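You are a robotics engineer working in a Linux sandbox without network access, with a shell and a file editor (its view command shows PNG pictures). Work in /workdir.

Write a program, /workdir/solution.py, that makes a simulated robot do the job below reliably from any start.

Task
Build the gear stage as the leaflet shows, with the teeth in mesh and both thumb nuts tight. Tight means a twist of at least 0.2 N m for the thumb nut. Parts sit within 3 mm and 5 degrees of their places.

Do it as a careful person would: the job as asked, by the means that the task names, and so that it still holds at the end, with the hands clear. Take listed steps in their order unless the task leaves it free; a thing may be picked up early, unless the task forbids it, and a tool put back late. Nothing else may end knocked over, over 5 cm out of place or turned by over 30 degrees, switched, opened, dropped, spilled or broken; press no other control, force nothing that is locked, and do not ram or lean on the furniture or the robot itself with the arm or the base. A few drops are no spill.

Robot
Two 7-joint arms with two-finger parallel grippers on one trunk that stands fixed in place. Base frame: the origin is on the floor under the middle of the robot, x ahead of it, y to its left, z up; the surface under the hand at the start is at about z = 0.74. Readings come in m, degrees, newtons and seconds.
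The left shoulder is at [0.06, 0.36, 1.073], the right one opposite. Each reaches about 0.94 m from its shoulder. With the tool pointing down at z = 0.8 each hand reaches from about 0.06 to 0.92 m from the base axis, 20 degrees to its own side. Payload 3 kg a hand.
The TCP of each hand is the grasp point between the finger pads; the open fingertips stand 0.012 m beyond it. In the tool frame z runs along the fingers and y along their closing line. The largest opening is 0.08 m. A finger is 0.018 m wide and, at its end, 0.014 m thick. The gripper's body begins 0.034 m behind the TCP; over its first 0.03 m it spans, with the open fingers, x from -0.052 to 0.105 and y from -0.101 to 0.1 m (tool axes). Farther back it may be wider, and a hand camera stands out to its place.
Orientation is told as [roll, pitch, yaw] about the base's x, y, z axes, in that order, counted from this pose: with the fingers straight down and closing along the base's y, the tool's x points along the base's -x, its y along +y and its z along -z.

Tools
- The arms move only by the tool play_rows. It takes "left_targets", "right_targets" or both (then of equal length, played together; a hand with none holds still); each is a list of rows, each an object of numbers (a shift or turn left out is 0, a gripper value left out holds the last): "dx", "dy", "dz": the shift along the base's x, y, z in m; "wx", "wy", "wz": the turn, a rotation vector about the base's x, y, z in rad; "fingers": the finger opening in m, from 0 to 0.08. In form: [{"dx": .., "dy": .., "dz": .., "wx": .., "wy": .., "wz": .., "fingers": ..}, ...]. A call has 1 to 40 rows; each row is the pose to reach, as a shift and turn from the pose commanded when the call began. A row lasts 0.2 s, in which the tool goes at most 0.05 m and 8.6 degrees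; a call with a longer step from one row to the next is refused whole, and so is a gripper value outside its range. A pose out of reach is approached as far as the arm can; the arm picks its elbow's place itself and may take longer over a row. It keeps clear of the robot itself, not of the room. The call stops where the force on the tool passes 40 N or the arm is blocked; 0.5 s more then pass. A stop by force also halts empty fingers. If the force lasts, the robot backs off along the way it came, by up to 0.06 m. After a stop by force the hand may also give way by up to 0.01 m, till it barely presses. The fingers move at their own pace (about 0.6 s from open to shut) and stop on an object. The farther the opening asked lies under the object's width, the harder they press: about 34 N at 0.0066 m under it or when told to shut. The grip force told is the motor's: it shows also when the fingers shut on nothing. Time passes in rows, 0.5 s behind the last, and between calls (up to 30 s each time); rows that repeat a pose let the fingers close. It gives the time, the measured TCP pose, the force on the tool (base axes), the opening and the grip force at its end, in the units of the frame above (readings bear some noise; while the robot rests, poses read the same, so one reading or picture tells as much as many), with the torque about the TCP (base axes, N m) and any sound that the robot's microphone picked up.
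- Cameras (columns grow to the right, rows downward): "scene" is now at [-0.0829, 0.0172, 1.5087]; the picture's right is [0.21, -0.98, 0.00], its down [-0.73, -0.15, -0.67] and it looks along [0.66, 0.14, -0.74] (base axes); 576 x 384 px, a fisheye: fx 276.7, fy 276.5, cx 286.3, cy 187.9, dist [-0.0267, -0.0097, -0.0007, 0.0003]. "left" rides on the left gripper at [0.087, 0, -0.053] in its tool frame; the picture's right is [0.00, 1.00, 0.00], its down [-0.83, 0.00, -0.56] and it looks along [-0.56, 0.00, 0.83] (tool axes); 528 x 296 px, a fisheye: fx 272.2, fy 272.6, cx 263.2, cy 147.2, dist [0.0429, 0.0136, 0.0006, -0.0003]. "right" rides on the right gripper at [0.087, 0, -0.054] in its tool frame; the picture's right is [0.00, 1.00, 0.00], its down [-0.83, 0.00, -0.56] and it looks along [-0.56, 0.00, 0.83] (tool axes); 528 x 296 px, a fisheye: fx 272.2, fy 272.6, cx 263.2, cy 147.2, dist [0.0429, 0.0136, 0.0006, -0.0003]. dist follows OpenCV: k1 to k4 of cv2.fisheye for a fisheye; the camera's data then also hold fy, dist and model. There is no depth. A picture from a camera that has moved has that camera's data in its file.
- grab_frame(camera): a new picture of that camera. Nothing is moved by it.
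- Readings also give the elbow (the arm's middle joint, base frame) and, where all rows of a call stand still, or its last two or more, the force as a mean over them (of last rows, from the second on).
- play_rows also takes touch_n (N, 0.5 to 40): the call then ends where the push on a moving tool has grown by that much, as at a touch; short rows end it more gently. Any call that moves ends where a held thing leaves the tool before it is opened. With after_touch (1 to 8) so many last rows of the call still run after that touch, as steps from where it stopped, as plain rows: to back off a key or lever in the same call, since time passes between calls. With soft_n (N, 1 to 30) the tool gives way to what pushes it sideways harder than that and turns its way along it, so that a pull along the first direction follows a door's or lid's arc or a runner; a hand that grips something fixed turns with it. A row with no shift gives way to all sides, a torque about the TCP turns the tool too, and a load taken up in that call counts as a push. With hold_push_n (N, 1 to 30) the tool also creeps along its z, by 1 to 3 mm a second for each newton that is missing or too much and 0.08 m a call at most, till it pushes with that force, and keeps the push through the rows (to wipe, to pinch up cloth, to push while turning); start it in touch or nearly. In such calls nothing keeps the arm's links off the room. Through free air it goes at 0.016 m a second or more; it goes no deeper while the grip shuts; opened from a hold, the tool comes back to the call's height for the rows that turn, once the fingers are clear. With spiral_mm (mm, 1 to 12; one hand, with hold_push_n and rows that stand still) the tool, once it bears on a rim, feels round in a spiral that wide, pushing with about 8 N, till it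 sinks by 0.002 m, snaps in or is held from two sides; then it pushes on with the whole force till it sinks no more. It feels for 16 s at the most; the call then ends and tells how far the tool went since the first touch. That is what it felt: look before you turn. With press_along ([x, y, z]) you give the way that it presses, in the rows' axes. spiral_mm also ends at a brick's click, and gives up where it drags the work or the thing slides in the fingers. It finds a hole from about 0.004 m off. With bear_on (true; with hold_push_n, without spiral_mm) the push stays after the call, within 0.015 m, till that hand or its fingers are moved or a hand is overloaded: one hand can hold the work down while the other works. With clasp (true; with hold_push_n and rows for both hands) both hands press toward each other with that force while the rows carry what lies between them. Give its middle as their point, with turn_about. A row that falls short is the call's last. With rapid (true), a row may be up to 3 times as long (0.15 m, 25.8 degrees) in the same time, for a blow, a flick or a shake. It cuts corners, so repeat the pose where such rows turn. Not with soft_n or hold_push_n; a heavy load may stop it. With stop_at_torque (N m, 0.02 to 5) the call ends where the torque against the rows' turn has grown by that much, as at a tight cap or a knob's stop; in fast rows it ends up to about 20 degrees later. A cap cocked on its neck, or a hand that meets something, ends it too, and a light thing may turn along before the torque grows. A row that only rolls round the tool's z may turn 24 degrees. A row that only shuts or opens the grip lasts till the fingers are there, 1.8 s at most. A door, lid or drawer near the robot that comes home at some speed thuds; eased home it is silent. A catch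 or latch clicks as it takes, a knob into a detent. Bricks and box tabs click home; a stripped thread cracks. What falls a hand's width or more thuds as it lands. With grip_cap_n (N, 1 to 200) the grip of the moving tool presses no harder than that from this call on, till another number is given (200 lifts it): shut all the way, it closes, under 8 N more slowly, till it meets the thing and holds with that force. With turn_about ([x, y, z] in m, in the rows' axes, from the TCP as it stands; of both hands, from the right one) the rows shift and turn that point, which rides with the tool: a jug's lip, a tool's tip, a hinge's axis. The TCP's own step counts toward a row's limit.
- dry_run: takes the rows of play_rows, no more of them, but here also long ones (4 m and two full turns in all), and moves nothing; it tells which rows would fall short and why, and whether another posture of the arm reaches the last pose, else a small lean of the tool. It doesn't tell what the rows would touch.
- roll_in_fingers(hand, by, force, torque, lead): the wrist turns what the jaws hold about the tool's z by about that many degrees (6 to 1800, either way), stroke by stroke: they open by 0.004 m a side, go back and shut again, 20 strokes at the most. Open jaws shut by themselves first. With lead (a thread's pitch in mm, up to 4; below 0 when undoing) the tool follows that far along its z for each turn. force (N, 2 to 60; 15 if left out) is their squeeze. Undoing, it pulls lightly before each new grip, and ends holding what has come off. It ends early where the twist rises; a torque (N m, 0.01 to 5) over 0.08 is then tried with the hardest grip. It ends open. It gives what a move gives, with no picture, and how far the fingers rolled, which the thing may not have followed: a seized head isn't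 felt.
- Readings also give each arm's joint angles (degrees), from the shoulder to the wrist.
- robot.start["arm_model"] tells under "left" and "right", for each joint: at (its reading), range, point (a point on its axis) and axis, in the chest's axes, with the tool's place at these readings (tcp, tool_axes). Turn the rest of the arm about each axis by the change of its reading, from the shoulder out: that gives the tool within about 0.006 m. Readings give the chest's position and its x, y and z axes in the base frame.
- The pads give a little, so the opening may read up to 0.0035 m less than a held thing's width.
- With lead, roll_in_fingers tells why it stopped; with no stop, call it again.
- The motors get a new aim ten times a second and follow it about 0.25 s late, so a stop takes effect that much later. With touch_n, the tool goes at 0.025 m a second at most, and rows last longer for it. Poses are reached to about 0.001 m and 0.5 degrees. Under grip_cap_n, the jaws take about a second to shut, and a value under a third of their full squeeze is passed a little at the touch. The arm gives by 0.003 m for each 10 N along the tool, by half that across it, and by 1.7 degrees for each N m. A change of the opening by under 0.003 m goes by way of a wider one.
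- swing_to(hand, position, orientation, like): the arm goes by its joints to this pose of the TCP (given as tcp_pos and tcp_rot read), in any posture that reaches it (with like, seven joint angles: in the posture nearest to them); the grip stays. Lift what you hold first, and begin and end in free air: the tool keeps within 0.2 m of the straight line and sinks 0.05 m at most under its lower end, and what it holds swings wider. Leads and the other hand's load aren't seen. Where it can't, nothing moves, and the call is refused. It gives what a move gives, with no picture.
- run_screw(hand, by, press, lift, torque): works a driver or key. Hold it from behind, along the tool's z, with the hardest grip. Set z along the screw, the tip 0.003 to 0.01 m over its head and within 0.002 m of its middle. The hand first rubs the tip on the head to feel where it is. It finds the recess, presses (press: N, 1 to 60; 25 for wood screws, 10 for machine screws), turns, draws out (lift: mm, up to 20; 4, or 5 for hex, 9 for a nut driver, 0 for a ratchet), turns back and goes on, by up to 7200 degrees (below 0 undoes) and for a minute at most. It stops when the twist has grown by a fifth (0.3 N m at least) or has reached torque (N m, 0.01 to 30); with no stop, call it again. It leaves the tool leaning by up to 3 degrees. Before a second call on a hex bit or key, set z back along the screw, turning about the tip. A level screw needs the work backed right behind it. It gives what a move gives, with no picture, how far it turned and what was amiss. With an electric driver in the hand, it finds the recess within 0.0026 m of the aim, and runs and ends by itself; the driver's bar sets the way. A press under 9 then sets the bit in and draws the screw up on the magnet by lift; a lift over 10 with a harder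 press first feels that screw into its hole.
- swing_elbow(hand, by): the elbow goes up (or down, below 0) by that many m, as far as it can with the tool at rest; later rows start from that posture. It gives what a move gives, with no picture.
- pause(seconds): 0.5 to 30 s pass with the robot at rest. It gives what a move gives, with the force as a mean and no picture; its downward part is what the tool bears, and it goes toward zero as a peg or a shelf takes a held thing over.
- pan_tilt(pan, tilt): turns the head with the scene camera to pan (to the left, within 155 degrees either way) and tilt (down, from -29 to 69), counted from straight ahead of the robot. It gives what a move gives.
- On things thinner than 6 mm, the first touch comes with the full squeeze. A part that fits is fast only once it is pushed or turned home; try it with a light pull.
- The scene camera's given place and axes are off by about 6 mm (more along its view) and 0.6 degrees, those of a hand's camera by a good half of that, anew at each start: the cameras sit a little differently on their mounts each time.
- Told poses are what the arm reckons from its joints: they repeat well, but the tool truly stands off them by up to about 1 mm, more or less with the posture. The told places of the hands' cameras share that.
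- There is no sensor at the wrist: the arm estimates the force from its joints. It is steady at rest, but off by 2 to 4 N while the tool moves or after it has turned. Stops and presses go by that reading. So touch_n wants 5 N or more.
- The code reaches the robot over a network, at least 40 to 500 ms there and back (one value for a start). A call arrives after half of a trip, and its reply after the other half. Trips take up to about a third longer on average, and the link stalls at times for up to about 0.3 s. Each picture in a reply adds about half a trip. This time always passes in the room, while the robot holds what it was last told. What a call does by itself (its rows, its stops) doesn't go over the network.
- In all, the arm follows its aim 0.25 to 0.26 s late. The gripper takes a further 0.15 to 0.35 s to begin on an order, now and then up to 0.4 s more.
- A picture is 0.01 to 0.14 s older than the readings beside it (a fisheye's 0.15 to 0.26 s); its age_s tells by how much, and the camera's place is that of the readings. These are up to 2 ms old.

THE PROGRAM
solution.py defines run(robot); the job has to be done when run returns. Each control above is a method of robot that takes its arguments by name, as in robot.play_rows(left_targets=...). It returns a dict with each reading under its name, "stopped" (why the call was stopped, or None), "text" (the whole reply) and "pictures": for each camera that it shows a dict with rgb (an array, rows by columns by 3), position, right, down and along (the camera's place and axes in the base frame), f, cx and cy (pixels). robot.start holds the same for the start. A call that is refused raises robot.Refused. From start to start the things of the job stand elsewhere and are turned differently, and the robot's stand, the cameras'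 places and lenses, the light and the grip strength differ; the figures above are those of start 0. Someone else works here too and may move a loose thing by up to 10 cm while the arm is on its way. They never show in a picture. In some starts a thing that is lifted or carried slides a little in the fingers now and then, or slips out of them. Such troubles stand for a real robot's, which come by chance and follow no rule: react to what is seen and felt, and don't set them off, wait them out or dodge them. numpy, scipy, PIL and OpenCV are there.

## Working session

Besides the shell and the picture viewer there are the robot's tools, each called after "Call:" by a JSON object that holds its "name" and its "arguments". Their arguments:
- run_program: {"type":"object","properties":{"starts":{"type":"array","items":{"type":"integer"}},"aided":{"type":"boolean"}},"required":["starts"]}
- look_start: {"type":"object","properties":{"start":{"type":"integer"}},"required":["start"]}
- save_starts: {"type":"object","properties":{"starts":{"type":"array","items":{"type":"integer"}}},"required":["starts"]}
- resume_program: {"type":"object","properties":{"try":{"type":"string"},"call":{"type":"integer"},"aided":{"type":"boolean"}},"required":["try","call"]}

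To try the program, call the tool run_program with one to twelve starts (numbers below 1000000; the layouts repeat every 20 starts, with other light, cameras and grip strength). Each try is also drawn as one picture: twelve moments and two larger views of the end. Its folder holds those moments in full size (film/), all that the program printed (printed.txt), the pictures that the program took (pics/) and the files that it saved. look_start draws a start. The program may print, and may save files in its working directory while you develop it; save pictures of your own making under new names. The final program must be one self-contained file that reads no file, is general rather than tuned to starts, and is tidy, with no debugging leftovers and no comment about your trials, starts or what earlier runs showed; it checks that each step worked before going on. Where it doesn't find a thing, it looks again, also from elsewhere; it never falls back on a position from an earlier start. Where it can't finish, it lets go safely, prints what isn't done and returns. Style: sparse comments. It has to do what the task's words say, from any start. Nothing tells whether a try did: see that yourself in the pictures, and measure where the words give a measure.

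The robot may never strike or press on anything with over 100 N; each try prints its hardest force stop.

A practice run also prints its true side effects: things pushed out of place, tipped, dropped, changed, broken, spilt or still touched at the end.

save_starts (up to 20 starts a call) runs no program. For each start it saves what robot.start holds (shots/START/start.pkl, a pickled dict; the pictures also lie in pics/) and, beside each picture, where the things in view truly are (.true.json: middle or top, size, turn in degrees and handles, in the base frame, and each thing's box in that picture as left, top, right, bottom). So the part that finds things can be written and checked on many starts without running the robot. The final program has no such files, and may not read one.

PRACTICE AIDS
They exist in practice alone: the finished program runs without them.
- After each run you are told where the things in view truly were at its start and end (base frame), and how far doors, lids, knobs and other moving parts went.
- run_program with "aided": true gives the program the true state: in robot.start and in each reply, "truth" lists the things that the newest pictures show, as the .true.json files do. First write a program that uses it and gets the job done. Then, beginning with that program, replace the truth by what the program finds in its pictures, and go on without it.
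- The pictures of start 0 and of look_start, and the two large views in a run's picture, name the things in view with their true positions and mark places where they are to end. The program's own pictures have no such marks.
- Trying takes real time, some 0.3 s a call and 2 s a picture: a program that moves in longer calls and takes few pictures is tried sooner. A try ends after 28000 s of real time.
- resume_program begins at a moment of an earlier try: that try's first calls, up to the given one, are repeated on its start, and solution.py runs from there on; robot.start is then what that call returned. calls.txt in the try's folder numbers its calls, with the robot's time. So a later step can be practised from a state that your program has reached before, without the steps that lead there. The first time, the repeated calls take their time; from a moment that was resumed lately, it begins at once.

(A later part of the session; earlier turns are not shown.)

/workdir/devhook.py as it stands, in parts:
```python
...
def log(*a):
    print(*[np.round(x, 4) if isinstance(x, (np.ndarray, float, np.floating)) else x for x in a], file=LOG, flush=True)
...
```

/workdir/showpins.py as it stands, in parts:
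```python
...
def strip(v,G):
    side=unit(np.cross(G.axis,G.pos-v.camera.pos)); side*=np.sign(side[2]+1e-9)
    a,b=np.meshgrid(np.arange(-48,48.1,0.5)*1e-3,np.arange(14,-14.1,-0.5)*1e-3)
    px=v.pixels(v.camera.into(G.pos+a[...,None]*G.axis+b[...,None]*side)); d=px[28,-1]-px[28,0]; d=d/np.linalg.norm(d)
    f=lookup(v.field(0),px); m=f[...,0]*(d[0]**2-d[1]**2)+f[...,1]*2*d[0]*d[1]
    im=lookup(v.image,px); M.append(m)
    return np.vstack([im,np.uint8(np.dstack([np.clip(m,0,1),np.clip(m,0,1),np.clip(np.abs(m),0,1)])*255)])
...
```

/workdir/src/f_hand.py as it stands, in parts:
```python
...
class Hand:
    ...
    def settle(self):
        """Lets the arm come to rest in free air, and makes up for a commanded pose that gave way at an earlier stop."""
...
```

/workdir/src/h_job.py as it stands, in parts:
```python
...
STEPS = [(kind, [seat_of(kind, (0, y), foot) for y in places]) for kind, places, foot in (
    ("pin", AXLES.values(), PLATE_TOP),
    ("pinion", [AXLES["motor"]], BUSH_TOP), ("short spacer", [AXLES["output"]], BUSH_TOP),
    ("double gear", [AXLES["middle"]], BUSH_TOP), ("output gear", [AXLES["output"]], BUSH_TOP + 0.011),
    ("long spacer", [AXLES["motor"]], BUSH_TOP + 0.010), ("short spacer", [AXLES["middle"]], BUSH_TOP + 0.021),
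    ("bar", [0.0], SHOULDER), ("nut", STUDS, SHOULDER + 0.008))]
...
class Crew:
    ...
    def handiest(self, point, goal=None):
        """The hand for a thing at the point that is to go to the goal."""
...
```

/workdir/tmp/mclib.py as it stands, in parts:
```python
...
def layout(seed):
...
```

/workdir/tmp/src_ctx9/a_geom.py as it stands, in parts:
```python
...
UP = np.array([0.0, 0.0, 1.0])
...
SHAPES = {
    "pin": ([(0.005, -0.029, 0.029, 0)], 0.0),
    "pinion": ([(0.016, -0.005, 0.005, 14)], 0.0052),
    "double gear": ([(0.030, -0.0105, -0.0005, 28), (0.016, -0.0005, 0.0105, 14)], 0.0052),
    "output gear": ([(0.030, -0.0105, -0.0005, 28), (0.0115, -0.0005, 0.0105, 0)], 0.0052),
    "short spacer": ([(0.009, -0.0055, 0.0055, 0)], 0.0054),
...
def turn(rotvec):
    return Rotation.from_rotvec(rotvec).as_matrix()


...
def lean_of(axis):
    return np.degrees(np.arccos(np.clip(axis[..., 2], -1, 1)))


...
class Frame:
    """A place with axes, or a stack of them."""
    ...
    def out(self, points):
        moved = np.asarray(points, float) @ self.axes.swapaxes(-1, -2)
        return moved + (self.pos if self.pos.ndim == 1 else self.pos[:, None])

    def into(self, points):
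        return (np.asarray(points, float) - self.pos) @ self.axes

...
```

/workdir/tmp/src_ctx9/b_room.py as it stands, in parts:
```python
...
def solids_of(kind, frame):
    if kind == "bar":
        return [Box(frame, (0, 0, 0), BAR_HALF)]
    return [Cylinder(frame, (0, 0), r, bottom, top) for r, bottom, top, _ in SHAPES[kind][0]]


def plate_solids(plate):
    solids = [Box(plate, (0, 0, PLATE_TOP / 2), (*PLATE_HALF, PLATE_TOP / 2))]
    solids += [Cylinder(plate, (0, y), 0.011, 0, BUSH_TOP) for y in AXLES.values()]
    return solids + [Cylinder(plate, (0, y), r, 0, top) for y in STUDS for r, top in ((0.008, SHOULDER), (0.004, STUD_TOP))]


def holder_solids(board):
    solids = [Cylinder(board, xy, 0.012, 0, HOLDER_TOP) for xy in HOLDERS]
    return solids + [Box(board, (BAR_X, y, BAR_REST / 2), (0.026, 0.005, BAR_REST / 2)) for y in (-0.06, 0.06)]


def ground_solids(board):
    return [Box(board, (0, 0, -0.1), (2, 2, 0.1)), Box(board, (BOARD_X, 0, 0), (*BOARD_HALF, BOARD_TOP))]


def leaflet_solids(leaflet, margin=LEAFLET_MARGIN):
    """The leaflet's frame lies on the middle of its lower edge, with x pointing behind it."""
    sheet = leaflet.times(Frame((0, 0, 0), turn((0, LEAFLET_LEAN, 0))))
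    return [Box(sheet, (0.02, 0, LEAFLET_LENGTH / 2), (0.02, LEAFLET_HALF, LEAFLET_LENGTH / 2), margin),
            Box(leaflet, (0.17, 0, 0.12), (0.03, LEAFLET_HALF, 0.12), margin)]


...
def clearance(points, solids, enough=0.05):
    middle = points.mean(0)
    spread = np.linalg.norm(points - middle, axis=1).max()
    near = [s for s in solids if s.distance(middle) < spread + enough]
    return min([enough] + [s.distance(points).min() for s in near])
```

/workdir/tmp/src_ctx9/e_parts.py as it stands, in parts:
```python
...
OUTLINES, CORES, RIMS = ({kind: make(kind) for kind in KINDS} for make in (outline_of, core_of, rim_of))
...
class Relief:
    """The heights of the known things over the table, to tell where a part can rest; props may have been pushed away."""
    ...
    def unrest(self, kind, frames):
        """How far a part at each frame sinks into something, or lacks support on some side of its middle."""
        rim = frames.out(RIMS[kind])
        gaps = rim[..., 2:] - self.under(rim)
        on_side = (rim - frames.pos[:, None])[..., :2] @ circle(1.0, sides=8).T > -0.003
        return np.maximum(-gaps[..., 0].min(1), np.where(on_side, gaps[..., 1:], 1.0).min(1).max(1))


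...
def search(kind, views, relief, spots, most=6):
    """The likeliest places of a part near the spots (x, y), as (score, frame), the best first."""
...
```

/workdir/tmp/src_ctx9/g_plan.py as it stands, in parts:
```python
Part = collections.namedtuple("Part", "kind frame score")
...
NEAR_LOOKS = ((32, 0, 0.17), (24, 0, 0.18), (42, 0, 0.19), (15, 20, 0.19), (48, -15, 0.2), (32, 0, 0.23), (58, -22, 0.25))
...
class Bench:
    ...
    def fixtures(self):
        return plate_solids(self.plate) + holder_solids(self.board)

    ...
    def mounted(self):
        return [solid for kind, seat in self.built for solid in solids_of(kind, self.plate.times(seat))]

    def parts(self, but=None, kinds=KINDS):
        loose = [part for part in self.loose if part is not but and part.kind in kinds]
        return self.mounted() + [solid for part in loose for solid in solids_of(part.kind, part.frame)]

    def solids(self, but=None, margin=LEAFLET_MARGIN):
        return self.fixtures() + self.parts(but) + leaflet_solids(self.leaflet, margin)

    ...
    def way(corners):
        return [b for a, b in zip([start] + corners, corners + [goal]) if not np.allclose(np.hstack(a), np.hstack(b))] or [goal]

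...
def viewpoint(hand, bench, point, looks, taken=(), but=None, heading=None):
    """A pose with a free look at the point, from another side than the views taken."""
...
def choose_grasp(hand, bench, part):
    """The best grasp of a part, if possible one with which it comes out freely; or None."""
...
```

```bash
cd /workdir; cat src/e_parts.py
```

```text
def teeth(radius, count):
    spoke = (np.arange(count) + 0.5 * (count > 14)) * 2 * np.pi / count
    tooth = np.array([(-0.0044, -0.0016), (-0.0004, -0.0008), (-0.0004, 0.0008), (-0.0044, 0.0016)]) + (radius, 0)
    return np.vstack([tooth @ turn(UP * a)[:2, :2].T for a in spoke])


def outline_of(kind):
    if kind == "bar":
        return Outline(*bar_edges(0))
    if kind == "pin":
        return Outline(contour(0.005, -0.0266, 0.0266), *[loop(circle(0.005), face * 0.0266, face) for face in (1, -1)],
                       *[loop(circle(0.0033, sides=12), face * 0.029, face, outward=-1) for face in (1, -1)])
    tiers, bore = SHAPES[kind]
    pieces = []
    for radius, bottom, top, count in tiers:
        rim, sort = (teeth(radius, count), TOOTHED) if count else (circle(radius), PLAIN)
        pieces += [loop(rim, z, face, piece=0.006, sort=sort) for z, face in ((top, 1), (bottom, -1))]
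        pieces += [] if count else [contour(radius, bottom, top)]
    for z, face in (tiers[0][1], -1), (tiers[-1][2], 1):
        middle, along, *faces = loop(circle(bore, sides=14), z, face, outward=-1)
        pieces.append((middle, along * (3 if kind == "nut" else 1.5), *faces))
    if kind == "nut":
        middle, along, first, second, _ = contour(*tiers[-1][:3], sides=16, piece=0.006)
        pieces.append((middle, along / 2, first, first, np.zeros(len(middle))))
    radius, bottom, top, count = max(tiers)
    disc = radius - (0.0045 if count else 0.0005), (bottom + top) / 2
    return Outline(*pieces, disc=disc if len(tiers) > 1 else None, balance=0.8)


def core_of(kind):
    """Points within a part, whose pixels have its colour from whatever side it is seen."""
    if kind == "bar":
        return np.array([(x, y, 0) for x in (-0.009, 0.009) for y in np.linspace(-0.1, 0.1, 8)])
    if kind == "pin":
        return np.outer(np.linspace(-0.025, 0.025, 8), UP)
    radius, bottom, top, _ = max(SHAPES[kind][0])
    return np.column_stack([circle(0.68 * radius, sides=10), (bottom + top) / 2 + (top - bottom) * np.tile([0.2, -0.2], 5)])


def rim_of(kind):
    """Points on which a part may rest."""
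    if kind == "bar":
        return box_skin(-np.array(BAR_HALF), BAR_HALF, 0.008)
    rings = [(r * 0.97, z) for r, low, top, _ in SHAPES[kind][0] for z in np.linspace(low, top, 2 + int((top - low) / 0.015))]
    for r, z in rings[0], rings[-1]:
        rings += [(r * share, z) for share in ((0.6, 0.2) if r > 0.02 else (0.45,) if r > 0.01 else ())]
    return np.array([(*xy, z) for r, z in rings for xy in circle(r, sides=int(6 + 450 * r))])


KINDS = (*SHAPES, "bar")
OUTLINES, CORES, RIMS = ({kind: make(kind) for kind in KINDS} for make in (outline_of, core_of, rim_of))
HALVES = {kind: rim[:, 2].max() for kind, rim in RIMS.items()}
SIZES = {kind: np.linalg.norm(rim, axis=1).max() for kind, rim in RIMS.items()}
SKETCHES = {kind: outline.thinned(3) for kind, outline in OUTLINES.items()}


def tinge(kind, views, frames):
    """For each view and frame: the shares of a part's core that have its colour, that count, and that are in the picture."""
    return np.array([v.at(v.colour(kind), frames.out(CORES[kind])).mean(1) for v in views]).transpose(2, 0, 1)


def likeness(kind, views, frames, blur):
    """How well the views bear out a part at each of the frames, by its edges and its colour."""
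    found, due = np.sum([(SKETCHES if blur > 1.5 else OUTLINES)[kind].agreement(v, frames, blur) for v in views], 0)
    tint, seen, shown = tinge(kind, views, frames)
    usual = sum(share * v.FOCAL / np.linalg.norm(frames.pos - v.camera.pos, axis=1) for share, v in zip(shown, views))
    # A standing pin mirrors the ground and has no colour of its own.
    off_colour = np.maximum(0.75 - tint.sum(0) / (seen.sum(0) + 0.1), 0) * (kind != "pin")
    return found / np.sqrt((due + 20) * (usual * OUTLINES[kind].length + 20)) - 0.4 * off_colour


def band(view, frames, blur, along, across):
    """How much of the edges runs with a pin's axis, at these distances along it and across the line of sight."""
    side = unit(np.cross(frames.axis, frames.pos - view.camera.pos))
    along, across = (g.reshape(-1, 1) for g in np.meshgrid(along, across))
    points = frames.pos[:, None] + along * frames.axis[:, None] + (across + 0.0012 * side[:, None, 2:]) * side[:, None]
    dx, dy = unit(np.diff(view.pixels(view.camera.into(frames.out([-0.01 * UP, 0.01 * UP]))), axis=1)[:, 0]).T
    found = view.at(view.field(blur), points).mean(1)
    return found[:, 0] * (dx * dx - dy * dy) + found[:, 1] * 2 * dx * dy


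def loose_likeness(kind, views, frames, blur):
    """Any straight edge is like a pin's, so all views must agree on a loose one, and its edges must end where it does."""
    if kind != "pin":
        return likeness(kind, views, frames, blur)
    lying, across = np.abs(frames.axis[:, 2]).mean() < 0.8, np.linspace(-0.0035, 0.0035, 6)
    blur = max(blur, 1.5 * lying)
    ends = np.mean([[band(v, frames, blur, np.multiply(end, (0.03, 0.034, 0.04)), across) for end in (1, -1)] for v in views], 0)
    if lying:
        # A lying pin shows a band of gleams rather than an outline.
        along, (tint, seen, _) = np.linspace(-0.025, 0.025, 8), tinge(kind, views, frames).sum(1)
        each = [band(v, frames, blur, along, across) - 0.25 * band(v, frames, blur, along, (-0.008, 0.008)) for v in views]
        each = each / np.sqrt(seen / len(views) + 0.1) - 0.2 * np.maximum(0.75 - tint / (seen + 0.1), 0)
    else:
        each = [0.7 * likeness(kind, [v], frames, blur) for v in views]
    return (np.mean(each, 0) + np.min(each, 0) - 2 * ends.max(0).clip(-0.05)) * (0.7 if len(views) > 1 else 0.45)


class Relief:
    """The heights of the known things over the table, to tell where a part can rest; props may have been pushed away."""

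    CELL, HALF = 0.002, 300

    def __init__(self, board, solids, props=()):
        self.board = board
        least, near = self.drawn(solids), np.ones((3, 3))
        self.heights = np.dstack([cv2.erode(least, near), cv2.dilate(np.maximum(least, self.drawn(props)), near)])

    def drawn(self, solids):
        heights = np.zeros((2 * self.HALF + 1,) * 2, np.float32)
        for solid in solids:
            points = self.board.into(solid.corners())
            outline = cv2.convexHull(np.round(points[:, :2] / self.CELL + self.HALF).astype(np.int32))
            heights = np.maximum(heights, cv2.fillConvexPoly(np.zeros_like(heights), outline, float(points[:, 2].max())))
        return heights

    def under(self, points):
        """The least and the greatest height close to each point."""
        cells = np.clip(np.round(self.board.into(points)[..., :2] / self.CELL) + self.HALF, 0, 2 * self.HALF).astype(int)
        return self.heights[cells[..., 1], cells[..., 0]] + self.board.pos[2]

    def settle(self, kind, frames):
        rim = frames.out(RIMS[kind])
        frames.pos[:, 2] += (self.under(rim)[..., 0] - rim[..., 2]).max(1)

    def unrest(self, kind, frames):
        """How far a part at each frame sinks into something, or lacks support on some side of its middle."""
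        rim = frames.out(RIMS[kind])
        gaps = rim[..., 2:] - self.under(rim)
        on_side = (rim - frames.pos[:, None])[..., :2] @ circle(1.0, sides=8).T > -0.003
        return np.maximum(-gaps[..., 0].min(1), np.where(on_side, gaps[..., 1:], 1.0).min(1).max(1))


def postures(kind):
    """Axes for the ways in which a part may lie."""
    if kind == "bar":
        tips = [(pitch, 0) for pitch in (0, 6, -6, 15, -15, 26, -26)] + [(0, roll) for roll in (35, -35, 90)]
        turns = [(roll, pitch, yaw) for pitch, roll in tips for yaw in range(0, 180, 5)]
        return Rotation.from_euler("yxz", turns, degrees=True).as_matrix()
    tiers = SHAPES[kind][0]
    leans = (52, 70, 80, 90) if kind == "pin" else (0, 14, 32, 52, 70, 90) + (110, 128, 148, 166, 180) * (len(tiers) > 1)
    around = 36 if kind == "pin" else 18
    turns = [(lean, b) for lean in leans for b in np.linspace(0, 360, 1 + int(around * np.sin(np.radians(lean)) ** 0.6), False)]
    return Rotation.from_euler("yz", turns, degrees=True).as_matrix()


def moved(frame, p):
    """Frames shifted by p[:3], tipped by p[3:5] and spun by p[5], the turns about their own axes."""
    return Frame(frame.pos + p[..., :3], frame.axes @ turn(p[..., 3:6] * (1, 1, 0)) @ turn(p[..., 3:6] * UP))


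def polish(kind, score, shift, tip):
    """Climbs to the best shift, tip and spin of a part, trying every phase of its teeth on the way."""
    counts = [count for *_, count in SHAPES.get(kind, [[]])[0] if count]
    spread = np.array([*np.broadcast_to(shift, 3), *np.broadcast_to(tip, 2), 0.02 * (kind == "bar")])
    best, _ = climb(lambda p: score(p, 1.5), spread, 8)
    if counts:
        spread[5] = 0.7 / max(counts)
        crowd = np.tile([best, 0 * best], (300, 1)) + np.random.default_rng(1).standard_normal((600, 6)) * spread * 0.5
        crowd[:, 5] = np.linspace(0, 2 * np.pi / min(counts), len(crowd))
        best = crowd[score(crowd, 0).argmax()]
    return climb(lambda p: score(p, 0), spread * 0.4, 16, start=best)


def refine(kind, views, frame, relief):
    def score(p, blur):
        frames = moved(frame, p)
        unrest = (50 if kind == "pin" else 20) * np.maximum(relief.unrest(kind, frames) - 0.0012, 0)
        # The bar's roll hardly shows, so lying flat is preferred.
        rolled = 0.3 * np.abs(frames.axes[:, 2, ::2].prod(1)).clip(0, 0.1) * (kind == "bar")
        return loose_likeness(kind, views, frames, blur) - unrest - rolled

    if kind == "bar":
        best, value = sharpen(score, (0.004, 0.004, 0.003, 0.04, 0.2, 0.04))
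    else:
        tip = 0.0 if kind == "pin" and lean_of(frame.axis) < 5 else min(0.15, 0.002 / SIZES[kind])
        best, value = polish(kind, score, 0.002, tip)
    return value, moved(frame, best)


def showing(views, points):
    return [v for v in views if v.at(np.uint8(v.open), points[None]).any()]


def search(kind, views, relief, spots, most=6):
    """The likeliest places of a part near the spots (x, y), as (score, frame), the best first."""
    points = np.column_stack([spots, np.zeros(len(spots))])
    points[:, 2] = relief.under(points)[:, 0] + 0.007
    ring = np.column_stack([circle(0.7 * np.abs(CORES[kind][:, 0]).max() + 0.003, sides=8), np.zeros(8)])
    tint, seen, _ = sum(v.at(v.colour(kind), points + ring[:, None]).mean(0) for v in views).T
    busy = sum(v.at(v.clutter(kind in ("pin", "bar")), points + ring[:, None]).mean(0) for v in views) / (seen + 0.1)
    busy *= (seen > 0.6) & (tint > 0.4 * seen)
    likely, axes = points[busy > max(0.02, np.sort(busy)[-900:][0])], postures(kind)
    batches = [(chunk, axes) for chunk in np.array_split(likely, len(likely) * len(axes) // 4000 + 1)]
    if kind == "pin":
        batches += [(chunk, yawed([0])) for chunk in np.array_split(points, len(points) // 4000 + 1)]
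    tried = []
    for chunk, axes in (batch for batch in batches if len(batch[0])):
        frames = Frame(np.repeat(chunk, len(axes), 0), np.tile(axes, (len(chunk), 1, 1)))
        relief.settle(kind, frames)
        frames, near = frames[relief.unrest(kind, frames) < 0.003 + 0.1 * SIZES[kind]], showing(views, chunk)
        tried += [(loose_likeness(kind, near, frames, 2), frames.pos, frames.axes)] if near and len(frames.pos) else []
    if not tried:
        return []
    scores, pos, axes = (np.concatenate(c) for c in zip(*tried))
    lean = np.digitize(lean_of(axes[..., 2]), (5, 30, 40, 80) if kind == "bar" else (5, 40, 80, 100, 140))
    found, reach = [], max(0.013, 0.8 * SIZES[kind])
    while len(found) < most and scores.max() > 0.03:
        here = np.linalg.norm(pos - pos[scores.argmax()], axis=1) < reach
        firsts = [np.where(here & (lean == c), scores, -1).argmax() for c in np.unique(lean[here])]
        near = showing(views, pos[None, scores.argmax()])
        fits = [refine(kind, near, Frame(pos[i], axes[i]), relief) for i in firsts if near and scores[i] > 0.3 * scores.max()]
        found.append(max(fits, key=lambda fit: fit[0], default=(0.0, None)))
        scores[here] = -1
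    return sorted((fit for fit in found if fit[0] > 0), key=lambda fit: -fit[0])


def fit_standing(kind, views, frame):
    """Fits a part that stands on or in a socket, at the frame or somewhat above; returns the score and the frame."""
    rises = np.outer(np.arange(0, 0.015, 0.001), np.eye(6)[2])
    starts = rises[[0, likeness(kind, views, moved(frame, rises), 1.5).argmax()]]

    def score(p, blur):
        return likeness(kind, views, moved(frame, p), blur) - 0.01 * ((p[:, :3] / (0.001, 0.001, 0.006)) ** 2).sum(1)

    value, best = best_polish(kind, score, starts, (0.0008, 0.0008, 0.0012), 0.0)
    return value, moved(frame, best)


def best_polish(kind, score, starts, shift, tip):
    fits = [polish(kind, lambda p, blur: score(p + start, blur), shift, tip) for start in starts]
    return max(((value, p + start) for (p, value), start in zip(fits, starts)), key=lambda fit: fit[0])


def fit_held(kind, view, held):
    """Fits a part between the pads, where it may have slid or tipped; returns the score and its frame in the tool's."""
    tip, slide = np.abs(held.axes[1, :2]), np.eye(6)
    slide[:3, :3] = np.cross((0, 1, 0), -held.axis), (0, 1, 0), -held.axis
    usual = np.array([0.0003, 0.0005, 0.002, 0.03, 0.03] if kind == "bar" else [0.0005, 0.0005, 0.01, 0.012, 0.012])

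    def score(p, blur):
        doubt = np.log1p(((p[:, :5] / usual) ** 2).sum(1))
        return likeness(kind, [view], view.tool.times(moved(held, p @ slide)), blur) - 0.03 * doubt

    places = grid((0, 0.005), (0.012, 0.011), 0.002)
    slides = np.array([(x, 0, z, *(tip * angle), 0) for x, z in places for angle in np.arange(-5, 6) / 10])
    starts = np.zeros(6), slides[score(slides, 1.5).argmax()]
    value, best = best_polish(kind, score, starts, (0.0006, 0.0003, 0.002), 0.015 * tip)
    return value, moved(held, best * (1, 0, 1, 1, 1, 0) @ slide)


def rested(kind, frame, relief):
    """The frame set exactly upright, level or upside down, if the part can rest that way where it lies."""
    if kind == "bar" or len(SHAPES[kind][0]) == 1:
        frame = Frame(frame.pos, frame.axes @ TOOL_DOWN) if frame.axis[2] < 0 else frame
    lean = lean_of(frame.axis)
    off = np.radians(90 * round(lean / 90) - lean)
    even = frame.nudged([[0, 0, 0, *(off * unit(np.cross(UP, frame.axis)))]])
    relief.settle(kind, even)
    fits = abs(off) * SIZES[kind] < 0.003 and abs(off) < 0.2
    return even[0] if fits and abs(even.pos[0, 2] - frame.pos[2]) < 0.004 and relief.unrest(kind, even)[0] < 0.001 else frame
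```

```bash
cd /workdir; cp -r src tmp/src_ctx11a; cat > tmp/mcdrop.py <<'E'
from mclib import *
ORDER=[(k,seat) for k,seats in STEPS for seat in seats]
def dropped(kind,B,rng):
    relief=B.relief(kind); solids=B.fixtures()+B.parts()+leaflet_solids(B.leaflet,0)
    ground=Relief(B.board,ground_solids(B.board)[1:]+B.fixtures()[:1])
    side={'short spacer':.5,'long spacer':.8,'nut':.4,'pin':1}.get(kind,0)
    while True:
        xy=B.board.pos[:2]+(rng.uniform(-.13,.24),rng.uniform(-.36,.36))
        if B.leaflet.into([*xy,.75])[0]>0 and abs(B.leaflet.into([*xy,.75])[1])<.23: continue
        if rng.random()<side:
            a=rng.uniform(0,6.28); axes=turn(UP*a)@turn((0,np.pi/2,0)); way=axes[:,1]
            def at(p):
                f=Frame([[*p,.8]],[axes]); ground.settle(kind,f); return f
            f=at(xy)
            if ground.unrest(kind,f)[0]>.001 or clearance(f[0].out(RIMS[kind]),solids[1:])<0: continue
            for _ in range(int(rng.uniform(0,80))):
                g=at(f.pos[0,:2]+way[:2]*.001)
                if g.pos[0,2]>f.pos[0,2]+.001 or clearance(g[0].out(RIMS[kind]),solids[1:])<0 or clearance(g[0].out(RIMS[kind])+.0008*UP,solids[:1]+ground_solids(B.board)[1:])<0: break
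                f=g
            if ground.unrest(kind,f)[0]>.001: continue
            return f[0]
        flip=rng.random()<.4 and len(SHAPES[kind][0])>1
        leans=[0]+list(range(2,60,2)); turns=[(180*flip+l,b) for l in leans for b in range(0,360,15)]
        axes=Rotation.from_euler('yz',turns,degrees=True).as_matrix()
        f=Frame(np.tile([*xy,0.8],(len(axes),1)),axes); ground.settle(kind,f); ok=ground.unrest(kind,f)<0.0012
        if not ok.any(): continue
        f=f[np.where(ok,f.pos[:,2]+1e-5*np.array(turns)[:,0],9).argmin()]
        if clearance(f.out(RIMS[kind]),solids[1:])>0: return f
def case(seed):
    F,B,kit,leaf=layout(seed//6); rng=np.random.default_rng(seed+10**6)
    n=rng.choice([0,1,2,3,4,4,5,6,7,7,8,8,10,11])
    for kind,seat in ORDER[:n+1]:
        part=next(p for p in B.loose if p.kind==kind); B.loose=[p for p in B.loose if p is not part]
    B.built=ORDER[:n]; part=Part(kind,dropped(kind,B,rng),1.); B.loose.append(part)
    return F,B,part,seat
if __name__=='__main__':
    seeds=range(int(sys.argv[1]),int(sys.argv[2])) if len(sys.argv)==3 else map(int,sys.argv[2:])
    count=collections.Counter()
    for seed in seeds:
        F,B,part,seat=case(seed); kind=part.kind; res=[]
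        first=F.handiest(part.frame.pos,B.plate.out(seat.pos)); t=time.process_time()
        for hand in sorted(F.hands,key=lambda h:h is not first):
            try: viewpoint(hand,B,part.frame.pos,NEAR_LOOKS,but=part)
            except Trouble: res.append('nolook'); continue
            g=choose_grasp(hand,B,part); res.append('ok %.1f'%g.cost if g else 'nograsp')
            if g: break
        count[kind]+=1; bad=not res[-1].startswith('ok')
        if len(res)>1 or len(sys.argv)!=3:
            rim=part.frame.out(RIMS[kind]); gaps=[clearance(rim+.001*UP,s,.1)*1e3 for s in (ground_solids(B.board)[1:],plate_solids(B.plate)[:1],plate_solids(B.plate)[1:]+B.mounted(),holder_solids(B.board),[s for p in B.loose[:-1] for s in solids_of(p.kind,p.frame)],leaflet_solids(B.leaflet,0))]
            print(seed,'FAIL' if bad else 'ok',kind,'rel',np.round(B.board.into(part.frame.pos)*1e3).astype(int),'lean %.0f'%lean_of(part.frame.axis),'board/plate/stage/hold/loose/leaf',np.round(gaps).astype(int),res,'%.0fs'%(time.process_time()-t),flush=True)
    print(count)
E
export PYTHONPATH=$PYTHONPATH:.:tmp OMP_NUM_THREADS=1; (timeout 560 python3 tmp/mcdrop.py 0 300 > tmp/drop_a.txt 2>&1 &  timeout 560 python3 tmp/mcdrop.py 300 600 > tmp/drop_b.txt 2>&1; wait); cat tmp/drop_a.txt tmp/drop_b.txt | cut -c1-200
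```

```text
5 FAIL long spacer rel [-12  72  32] lean 90 board/plate/stage/hold/loose/leaf [ 15   1   1 100 100 100] ['nograsp', 'nograsp'] 1s
13 FAIL long spacer rel [   1 -122   18] lean 90 board/plate/stage/hold/loose/leaf [  1   0  13 100 100 100] ['nograsp', 'nograsp'] 4s
48 FAIL short spacer rel [-100 -218    9] lean 90 board/plate/stage/hold/loose/leaf [  0 100 100 100 100 100] ['nograsp', 'nograsp'] 3s
67 FAIL pinion rel [122  25  14] lean 0 board/plate/stage/hold/loose/leaf [  1  64  97  14   1 100] ['nograsp', 'nograsp'] 54s
72 FAIL short spacer rel [-24  29  29] lean 0 board/plate/stage/hold/loose/leaf [ 15   1   2 100 100 100] ['nograsp', 'nograsp'] 1s
73 FAIL short spacer rel [141  16  14] lean 0 board/plate/stage/hold/loose/leaf [  1  90 100  30   0  48] ['nograsp', 'nograsp'] 68s
76 FAIL nut rel [-39 -42  36] lean 90 board/plate/stage/hold/loose/leaf [ 15   1   0 100 100 100] ['nograsp', 'nograsp'] 3s
109 FAIL short spacer rel [ 23 118  18] lean 90 board/plate/stage/hold/loose/leaf [  1   0  19  88  83 100] ['nograsp', 'nograsp'] 6s
122 FAIL short spacer rel [-15 -28  32] lean 90 board/plate/stage/hold/loose/leaf [ 15   1   0 100  60 100] ['nograsp', 'nograsp'] 11s
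127 FAIL short spacer rel [ 162 -212   14] lean 0 board/plate/stage/hold/loose/leaf [  1 100 100 100  -1 100] ['nograsp', 'nograsp'] 1s
134 FAIL double gear rel [ 210 -217   16] lean 10 board/plate/stage/hold/loose/leaf [  1 100 100 100  64   2] ['nograsp', 'nograsp'] 17s
141 FAIL short spacer rel [-101  237    9] lean 90 board/plate/stage/hold/loose/leaf [  1 100 100 100 100 100] ['nograsp', 'nograsp'] 3s
152 FAIL short spacer rel [ 92 336   9] lean 90 board/plate/stage/hold/loose/leaf [  7 100 100  56 100 100] ['nograsp', 'nograsp'] 7s
194 FAIL pin rel [-27 120  14] lean 90 board/plate/stage/hold/loose/leaf [  1   3  26 100  14 100] ['nograsp', 'nograsp'] 1s
216 FAIL long spacer rel [-21  55  32] lean 90 board/plate/stage/hold/loose/leaf [ 15   1  -1 100  76 100] ['nograsp', 'nograsp'] 0s
227 FAIL pin rel [ 214 -202    5] lean 90 board/plate/stage/hold/loose/leaf [ -1 100 100 100  91  21] ['nograsp', 'nograsp'] 2s
251 ok pin rel [ 85 -32  14] lean 90 board/plate/stage/hold/loose/leaf [  1  22  54   2  11 100] ['nograsp', 'ok 1.7'] 6s
273 FAIL pin rel [  13 -330    5] lean 90 board/plate/stage/hold/loose/leaf [  0 100 100 100  43 100] ['nograsp', 'nograsp'] 0s
283 FAIL short spacer rel [ -9 -75  32] lean 90 board/plate/stage/hold/loose/leaf [ 15   1   2 100  69 100] ['nograsp', 'nograsp'] 11s
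287 FAIL pin rel [200 -79   5] lean 90 board/plate/stage/hold/loose/leaf [  0 100 100  34  48  40] ['nograsp', 'nograsp'] 1s
298 FAIL short spacer rel [218  66   9] lean 90 board/plate/stage/hold/loose/leaf [ 17 100 100  52  65  17] ['nograsp', 'nograsp'] 34s
Counter({'short spacer': 93, 'pin': 54, 'nut': 53, 'long spacer': 36, 'output gear': 28, 'double gear': 22, 'pinion': 14})
310 FAIL short spacer rel [ -28 -203   14] lean 0 board/plate/stage/hold/loose/leaf [  1  86 100 100  -1 100] ['nograsp', 'nograsp'] 5s
312 FAIL long spacer rel [-104  251    9] lean 90 board/plate/stage/hold/loose/leaf [  0 100 100 100 100 100] ['nograsp', 'nograsp'] 3s
344 FAIL long spacer rel [ 255 -100    9] lean 90 board/plate/stage/hold/loose/leaf [ 51 100 100  92  31   7] ['nograsp', 'nograsp'] 30s
346 FAIL short spacer rel [136 -18  14] lean 0 board/plate/stage/hold/loose/leaf [  1  85 100  28   0 100] ['nograsp', 'nograsp'] 54s
352 FAIL short spacer rel [192 -40  10] lean 40 board/plate/stage/hold/loose/leaf [  0 100 100  28  39  23] ['nograsp', 'nograsp'] 6s
365 FAIL pin rel [ 145 -104   14] lean 90 board/plate/stage/hold/loose/leaf [  1  93 100  10   0  25] ['nograsp', 'nograsp'] 5s
380 FAIL short spacer rel [129 194  18] lean 90 board/plate/stage/hold/loose/leaf [  1 100 100   3  79  59] ['nograsp', 'nograsp'] 9s
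397 FAIL pin rel [ 202 -228    5] lean 90 board/plate/stage/hold/loose/leaf [  1 100 100 100  12  48] ['nograsp', 'nograsp'] 0s
403 FAIL pin rel [ 249 -283    5] lean 90 board/plate/stage/hold/loose/leaf [ 34 100 100 100 100   5] ['nograsp', 'nolook'] 3s
437 FAIL pin rel [132  20  14] lean 90 board/plate/stage/hold/loose/leaf [  1  81 100   5   1 100] ['nograsp', 'nograsp'] 4s
451 FAIL pin rel [-104  114    5] lean 90 board/plate/stage/hold/loose/leaf [  0  56  94 100 100 100] ['nograsp', 'nograsp'] 0s
458 FAIL pin rel [227  88   5] lean 90 board/plate/stage/hold/loose/leaf [ 31 100 100  67  79   1] ['nograsp', 'nograsp'] 7s
500 FAIL long spacer rel [205 -83   9] lean 90 board/plate/stage/hold/loose/leaf [  0 100 100  38  12  33] ['nograsp', 'nograsp'] 1s
545 FAIL short spacer rel [ 199 -190    9] lean 90 board/plate/stage/hold/loose/leaf [  0 100 100 100  92  63] ['nograsp', 'nograsp'] 2s
554 FAIL pin rel [146 -29  14] lean 90 board/plate/stage/hold/loose/leaf [  1  84 100   1   1  77] ['nograsp', 'nograsp'] 8s
557 FAIL short spacer rel [141  98  14] lean 0 board/plate/stage/hold/loose/leaf [  1  90 100  24   0 100] ['nograsp', 'nograsp'] 62s
578 FAIL short spacer rel [239  11   5] lean 0 board/plate/stage/hold/loose/leaf [ 40 100 100  85  87   2] ['nograsp', 'nograsp'] 39s
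584 FAIL pin rel [133  -2  14] lean 90 board/plate/stage/hold/loose/leaf [  1  70 100  26   1  98] ['nograsp', 'nograsp'] 15s
587 FAIL pin rel [202  75   5] lean 90 board/plate/stage/hold/loose/leaf [  1 100 100  35  49  43] ['nograsp', 'nograsp'] 1s
Counter({'pin': 77, 'short spacer': 70, 'long spacer': 46, 'nut': 45, 'output gear': 24, 'pinion': 19, 'double gear': 19})
```

```bash
cd /workdir; for d in runs/02[0-9]_* runs/03[0-8]_* runs/042_*; do [ -f $d/log.txt ] || continue; grep -q "injected\|DROP" $d/log.txt && continue; python3 - $d <<'E'
import sys,re
L=[l.rstrip() for l in open(sys.argv[1]+'/log.txt')]
out=[]; last=None
for i,l in enumerate(L):
    if l.startswith('CHOOSE_GRASP') and 'None' not in l:
        v=re.findall(r'\[([^\]]*)\]',l); last=[float(x) for x in v[1].split()]
    if l.startswith('TROUBLE') and 'not in the fingers' in l:
        kind=re.search(r'the (.*) is not',l).group(1)
        prev=[m for m in L[:i] if m.startswith('   #') and ' pic ' not in m][-1]
        p=[float(x) for x in re.findall(r'\[([^\]]*)\]',prev)[0].split(',')]
        j=next((j for j in range(i,len(L)) if L[j].startswith('CHOOSE_GRASP') and kind in L[j]),None)
        f=''
        if j:
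            s=[m for m in L[i:j] if m.strip().startswith(kind) and 'lean' in m]
            if s:
                q=[float(x) for x in re.findall(r'\[([^\]]*)\]',s[-1])[0].split()]
                f='found %.0f mm off, lean %s%s'%(1e3*((q[0]-last[0])**2+(q[1]-last[1])**2)**.5,re.search(r'lean (\d+)',s[-1]).group(1),' NOGRASP' if 'None' in L[j] else '')
        out.append('%s(stop %.0f aside %.0f up; %s)'%(kind,1e3*((p[0]-last[0])**2+(p[1]-last[1])**2)**.5,1e3*(p[2]-last[2]),f))
if len(L)>300: print(sys.argv[1][5:],' '.join(out))
E
done
```

```text
021_start61 
021_start62 pin(stop 0 aside 83 up; found 1 mm off, lean 0) output gear(stop 1 aside 96 up; found 1 mm off, lean 0)
021_start64 pin(stop 1 aside 84 up; found 1 mm off, lean 0) long spacer(stop 0 aside 1 up; found 85 mm off, lean 0)
021_start68 
021_start69 
021_start74 pin(stop 1 aside 48 up; found 0 mm off, lean 0) pin(stop 0 aside 85 up; found 24 mm off, lean 62)
021_start76 
024_start61 double gear(stop 262 aside 105 up; found 141 mm off, lean 0) long spacer(stop 1 aside 0 up; found 78 mm off, lean 0) nut(stop 87 aside 91 up; found 43 mm off, lean 180)
024_start63 
024_start67 nut(stop 0 aside -0 up; found 57 mm off, lean 0)
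024_start69 pinion(stop 146 aside 105 up; found 106 mm off, lean 0) double gear(stop 0 aside -1 up; found 69 mm off, lean 0) output gear(stop 2 aside 96 up; found 3 mm off, lean 0)
024_start70 
024_start72 double gear(stop 3 aside 96 up; found 1 mm off, lean 0)
025_start77 
025_start78 
025_start79 nut(stop 29 aside -2 up; found 7 mm off, lean 0)
025_start81 long spacer(stop 1 aside 96 up; found 1 mm off, lean 0)
025_start82 
025_start93 pin(stop 1 aside 48 up; found 0 mm off, lean 0) pin(stop 266 aside 85 up; found 151 mm off, lean 0) pin(stop 3 aside 84 up; found 2 mm off, lean 0) double gear(stop 1 aside 106 up; found 6 mm off, lean 11)
029_start100 
029_start101 
029_start102 pin(stop 1 aside 83 up; found 0 mm off, lean 0)
029_start106 
029_start110 output gear(stop 0 aside 0 up; found 65 mm off, lean 0)
029_start111 
030_start103 
030_start104 pin(stop 1 aside 85 up; found 1 mm off, lean 0) pinion(stop 0 aside 0 up; found 97 mm off, lean 0) bar(stop 1 aside 38 up; found 1 mm off, lean 0)
030_start105 
030_start107 long spacer(stop 1 aside -0 up; found 78 mm off, lean 0)
030_start108 
030_start109 
033_start112 
033_start113 
033_start114 output gear(stop 0 aside -0 up; found 91 mm off, lean 0)
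033_start115 pin(stop 246 aside 49 up; found 125 mm off, lean 0) pin(stop 3 aside 48 up; found 47 mm off, lean 90)
033_start116 
033_start117 
036_start118 double gear(stop 0 aside -0 up; found 67 mm off, lean 0)
036_start119 pinion(stop 0 aside -0 up; found 93 mm off, lean 0) pinion(stop 0 aside 96 up; found 1 mm off, lean 0)
036_start120 
036_start121 short spacer(stop 337 aside 103 up; found 242 mm off, lean 0) nut(stop 168 aside 79 up; found 51 mm off, lean 0) nut(stop 158 aside 90 up; found 43 mm off, lean 0)
036_start122 
036_start123 
037_start124 
037_start125 pin(stop 0 aside 61 up; found 0 mm off, lean 0) nut(stop 254 aside 89 up; found 138 mm off, lean 0)
037_start130 
037_start132 pin(stop 1 aside 61 up; found 0 mm off, lean 0)
038_start126 
038_start131 
038_start134 output gear(stop 1 aside 96 up; found 1 mm off, lean 0)
038_start136 
038_start138 double gear(stop 208 aside 102 up; found 89 mm off, lean 0)
038_start139 
042_start127 pinion(stop 1 aside 105 up; found 4 mm off, lean 0)
042_start128 nut(stop 11 aside 53 up; found 4 mm off, lean 0) nut(stop 1 aside 35 up; found 1 mm off, lean 0)
042_start129 
042_start133 
042_start134 
042_start135 
```

```bash
cd /workdir; grep -c "CHOOSE_GRASP.*None" runs/0[2-4]*/log.txt | grep -v ":0"; grep -h "CHOOSE_GRASP.*None" runs/02[0-5]*/log.txt runs/029*/log.txt runs/03*/log.txt | cut -d' ' -f1-5 | sort | uniq -c; cat drops.py d_bar.py; grep -n "shove" *.py tmp/*.py | grep -v "^solution" | cut -c1-140
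```

```text
runs/024_start61/log.txt:7
runs/026_start83/log.txt:9
runs/026_start87/log.txt:7
runs/027_start83/log.txt:10
runs/027_start84/log.txt:6
runs/027_start85/log.txt:4
runs/027_start86/log.txt:9
runs/027_start87/log.txt:8
runs/027_start99/log.txt:9
runs/028_start83/log.txt:3
runs/028_start84/log.txt:3
runs/028_start85/log.txt:2
runs/028_start86/log.txt:3
runs/028_start87/log.txt:1
runs/028_start99/log.txt:8
runs/042_start128/log.txt:2
runs/042_start134/log.txt:12
      3 CHOOSE_GRASP left nut None cpu
      4 CHOOSE_GRASP right nut None cpu

RNG, BUILDER = np.random.default_rng(), []
_init = Builder.__init__
def init(s, robot): _init(s, robot); BUILDER.append(s)
Builder.__init__ = init
_travel = Crew.travel
def travel(s, pos, angles, fingers=None):
    hold, hand = s.hold, s.hand
    if not (hold and hold.plain and DROP.get(hold.kind, 0) > 0 and RNG.random() < CHANCE): return _travel(s, pos, angles, fingers)
    DROP[hold.kind] -= 1
    corners = route(hand, s.bench, (np.array(pos, float), np.array(angles, float)), s.skin())
    hand.go(*corners[0], step=0.02); s.check_hold()
    poses = [corners[0]] + [p for a, b in zip(corners, corners[1:]) for p in between(a, b, SPACING(), 8)] + [corners[-1]] * 3
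    k = RNG.integers(0, min(len(poses) - 2, 18)); start, rows = tool_axes(hand.angles), []
    for i, (p, a) in enumerate(poses[:k + 3]):
        spin = Rotation.from_matrix(tool_axes(a) @ start.T).as_rotvec()
        rows.append(dict(zip(("dx", "dy", "dz", "wx", "wy", "wz"), map(float, (*(p - hand.pos), *spin))), fingers=hold.width + 0.012 if i >= k else 0.0))
    hand.reply = s.robot.play_rows(**{hand.side + '_targets': rows}); hand.resync(); hand.grip(0.0)
    log('DROP', hold.kind, 'at kit', s.bench.plate.into(poses[min(k + 1, len(poses) - 1)][0])); print('(drop %s)' % hold.kind)
    s.check_hold()
    raise Trouble('still held')
Crew.travel = travel

DROP, CHANCE = {'bar': 3}, 1.0
SPACING = lambda: RNG.choice([0.01, 0.01, 0.02])
_install = Builder.install
def install(s, kind, seats):
    if kind == 'nut': raise Stuck('(test ends before the nuts)')
    return _install(s, kind, seats)
Builder.install = install
spy(GL, 'plan_shove', lambda r, h, b, p: (h.side,) + ((b.plate.into(r[0][0]), r[0][1], r[1]) if r else (None,)))
d_bar.py:9:spy(GL, 'plan_shove', lambda r, h, b, p: (h.side,) + ((b.plate.into(r[0][0]), r[0][1], r[1]) if r else (None,)))
evalshove.py:10:        p=plan_shove(F.hand,b,bar)
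tmp/t1.py:7:for h in F.hands: print(plan_shove(h,b,bar))
```

```bash
cd /workdir; cat evalshove.py; export PYTHONPATH=$PYTHONPATH:.:tmp OMP_NUM_THREADS=1; timeout 500 python3 evalshove.py > tmp/shove_old.txt 2>&1; cat tmp/shove_old.txt | cut -c1-200 | head -50
```

```text
from dev import *
rng=np.random.default_rng(1)
for run,k in (('026_start87',7),('026_start83',3)):
  R=Run(run)
  for x,y,yaw in ((0.107,0,5),(0.115,0,0),(0.085,-0.01,-12),(0.088,0,0),(0.075,0.01,3),(0.058,0,0),(0.066,0.02,-3),(-0.06,0,0),(-0.08,0.01,6),(-0.1,0,0),(0.025,0,0)):
    F=finder(R,k,'right',9); b=F.bench; f=Frame([b.plate.out((x,y,0))],[yawed(yaw)]); b.relief('bar').settle('bar',f); out=[]; f=f[0]
    for i in range(4):
        bar=Part('bar',f,1); F.hand=F.handiest(f.pos,b.plate.pos+(0,0,.08)); t=time.time()
        if choose_grasp(F.hand,b,bar): out.append('grasp'); break
        p=plan_shove(F.hand,b,bar)
        if p is None: out.append('NONE'); break
        out.append('%s from %s ang %s by %s %.1fs'%(F.hand.side[0],np.round(b.plate.into(p[0][0])*1e3),np.round(p[0][1]),np.round(p[1][:2]*1e3),time.time()-t))
        f=Frame([f.pos+p[1]],[f.axes]); b.relief('bar').settle('bar',f); f=f[0]
    print(x,y,yaw,*out,sep=' | ')
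0.107 | 0 | 5 | r from [84. -2. 35.] ang [-0. 12.  5.] by [20.  2.] 1.9s | grasp
0.115 | 0 | 0 | grasp
0.085 | -0.01 | -12 | r from [62. -5. 35.] ang [  0.  12. -12.] by [34. -7.] 1.0s | grasp
0.088 | 0 | 0 | r from [ 88. 123.  22.] ang [  0.   0. 180.] by [  -0. -150.] 2.0s | grasp
0.075 | 0.01 | 3 | r from [ 68. 133.  22.] ang [  0.   0. 183.] by [   8. -150.] 3.3s | grasp
0.058 | 0 | 0 | r from [ 60. 124.  24.] ang [ 0. 12.  0.] by [  -0. -150.] 1.7s | grasp
0.066 | 0.02 | -3 | r from [  62. -103.   24.] ang [ 0. 12. -3.] by [  8. 150.] 1.5s | grasp
-0.06 | 0 | 0 | r from [-63. 123.  24.] ang [  0. -12.   0.] by [  -0. -150.] 1.3s | grasp
-0.08 | 0.01 | 6 | r from [-93. 133.  22.] ang [0. 0. 6.] by [  16. -149.] 0.6s | grasp
-0.1 | 0 | 0 | r from [-74.   0.  22.] ang [0. 0. 0.] by [-50.   0.] 0.5s | grasp
0.025 | 0 | 0 | grasp
0.107 | 0 | 5 | r from [84. -2. 35.] ang [-0. 12.  5.] by [20.  2.] 1.5s | grasp
0.115 | 0 | 0 | grasp
0.085 | -0.01 | -12 | r from [62. -5. 35.] ang [  0.  12. -12.] by [34. -7.] 1.0s | grasp
0.088 | 0 | 0 | r from [ 88. 123.  22.] ang [  0.   0. 180.] by [  -0. -150.] 2.2s | grasp
0.075 | 0.01 | 3 | r from [ 68. 133.  22.] ang [  0.   0. 183.] by [   8. -150.] 3.5s | grasp
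0.058 | 0 | 0 | r from [  61. -123.   24.] ang [ 0. 12.  0.] by [  0. 150.] 1.7s | grasp
0.066 | 0.02 | -3 | r from [  63. -103.   24.] ang [ 0. 12. -3.] by [  8. 150.] 1.3s | grasp
-0.06 | 0 | 0 | r from [-63. 123.  24.] ang [  0. -12.   0.] by [  -0. -150.] 1.5s | grasp
-0.08 | 0.01 | 6 | r from [ -67. -113.   22.] ang [0. 0. 6.] by [-16. 149.] 0.6s | grasp
-0.1 | 0 | 0 | r from [-74.   0.  22.] ang [0. 0. 0.] by [-35.   0.] 0.5s | grasp
0.025 | 0 | 0 | grasp
```

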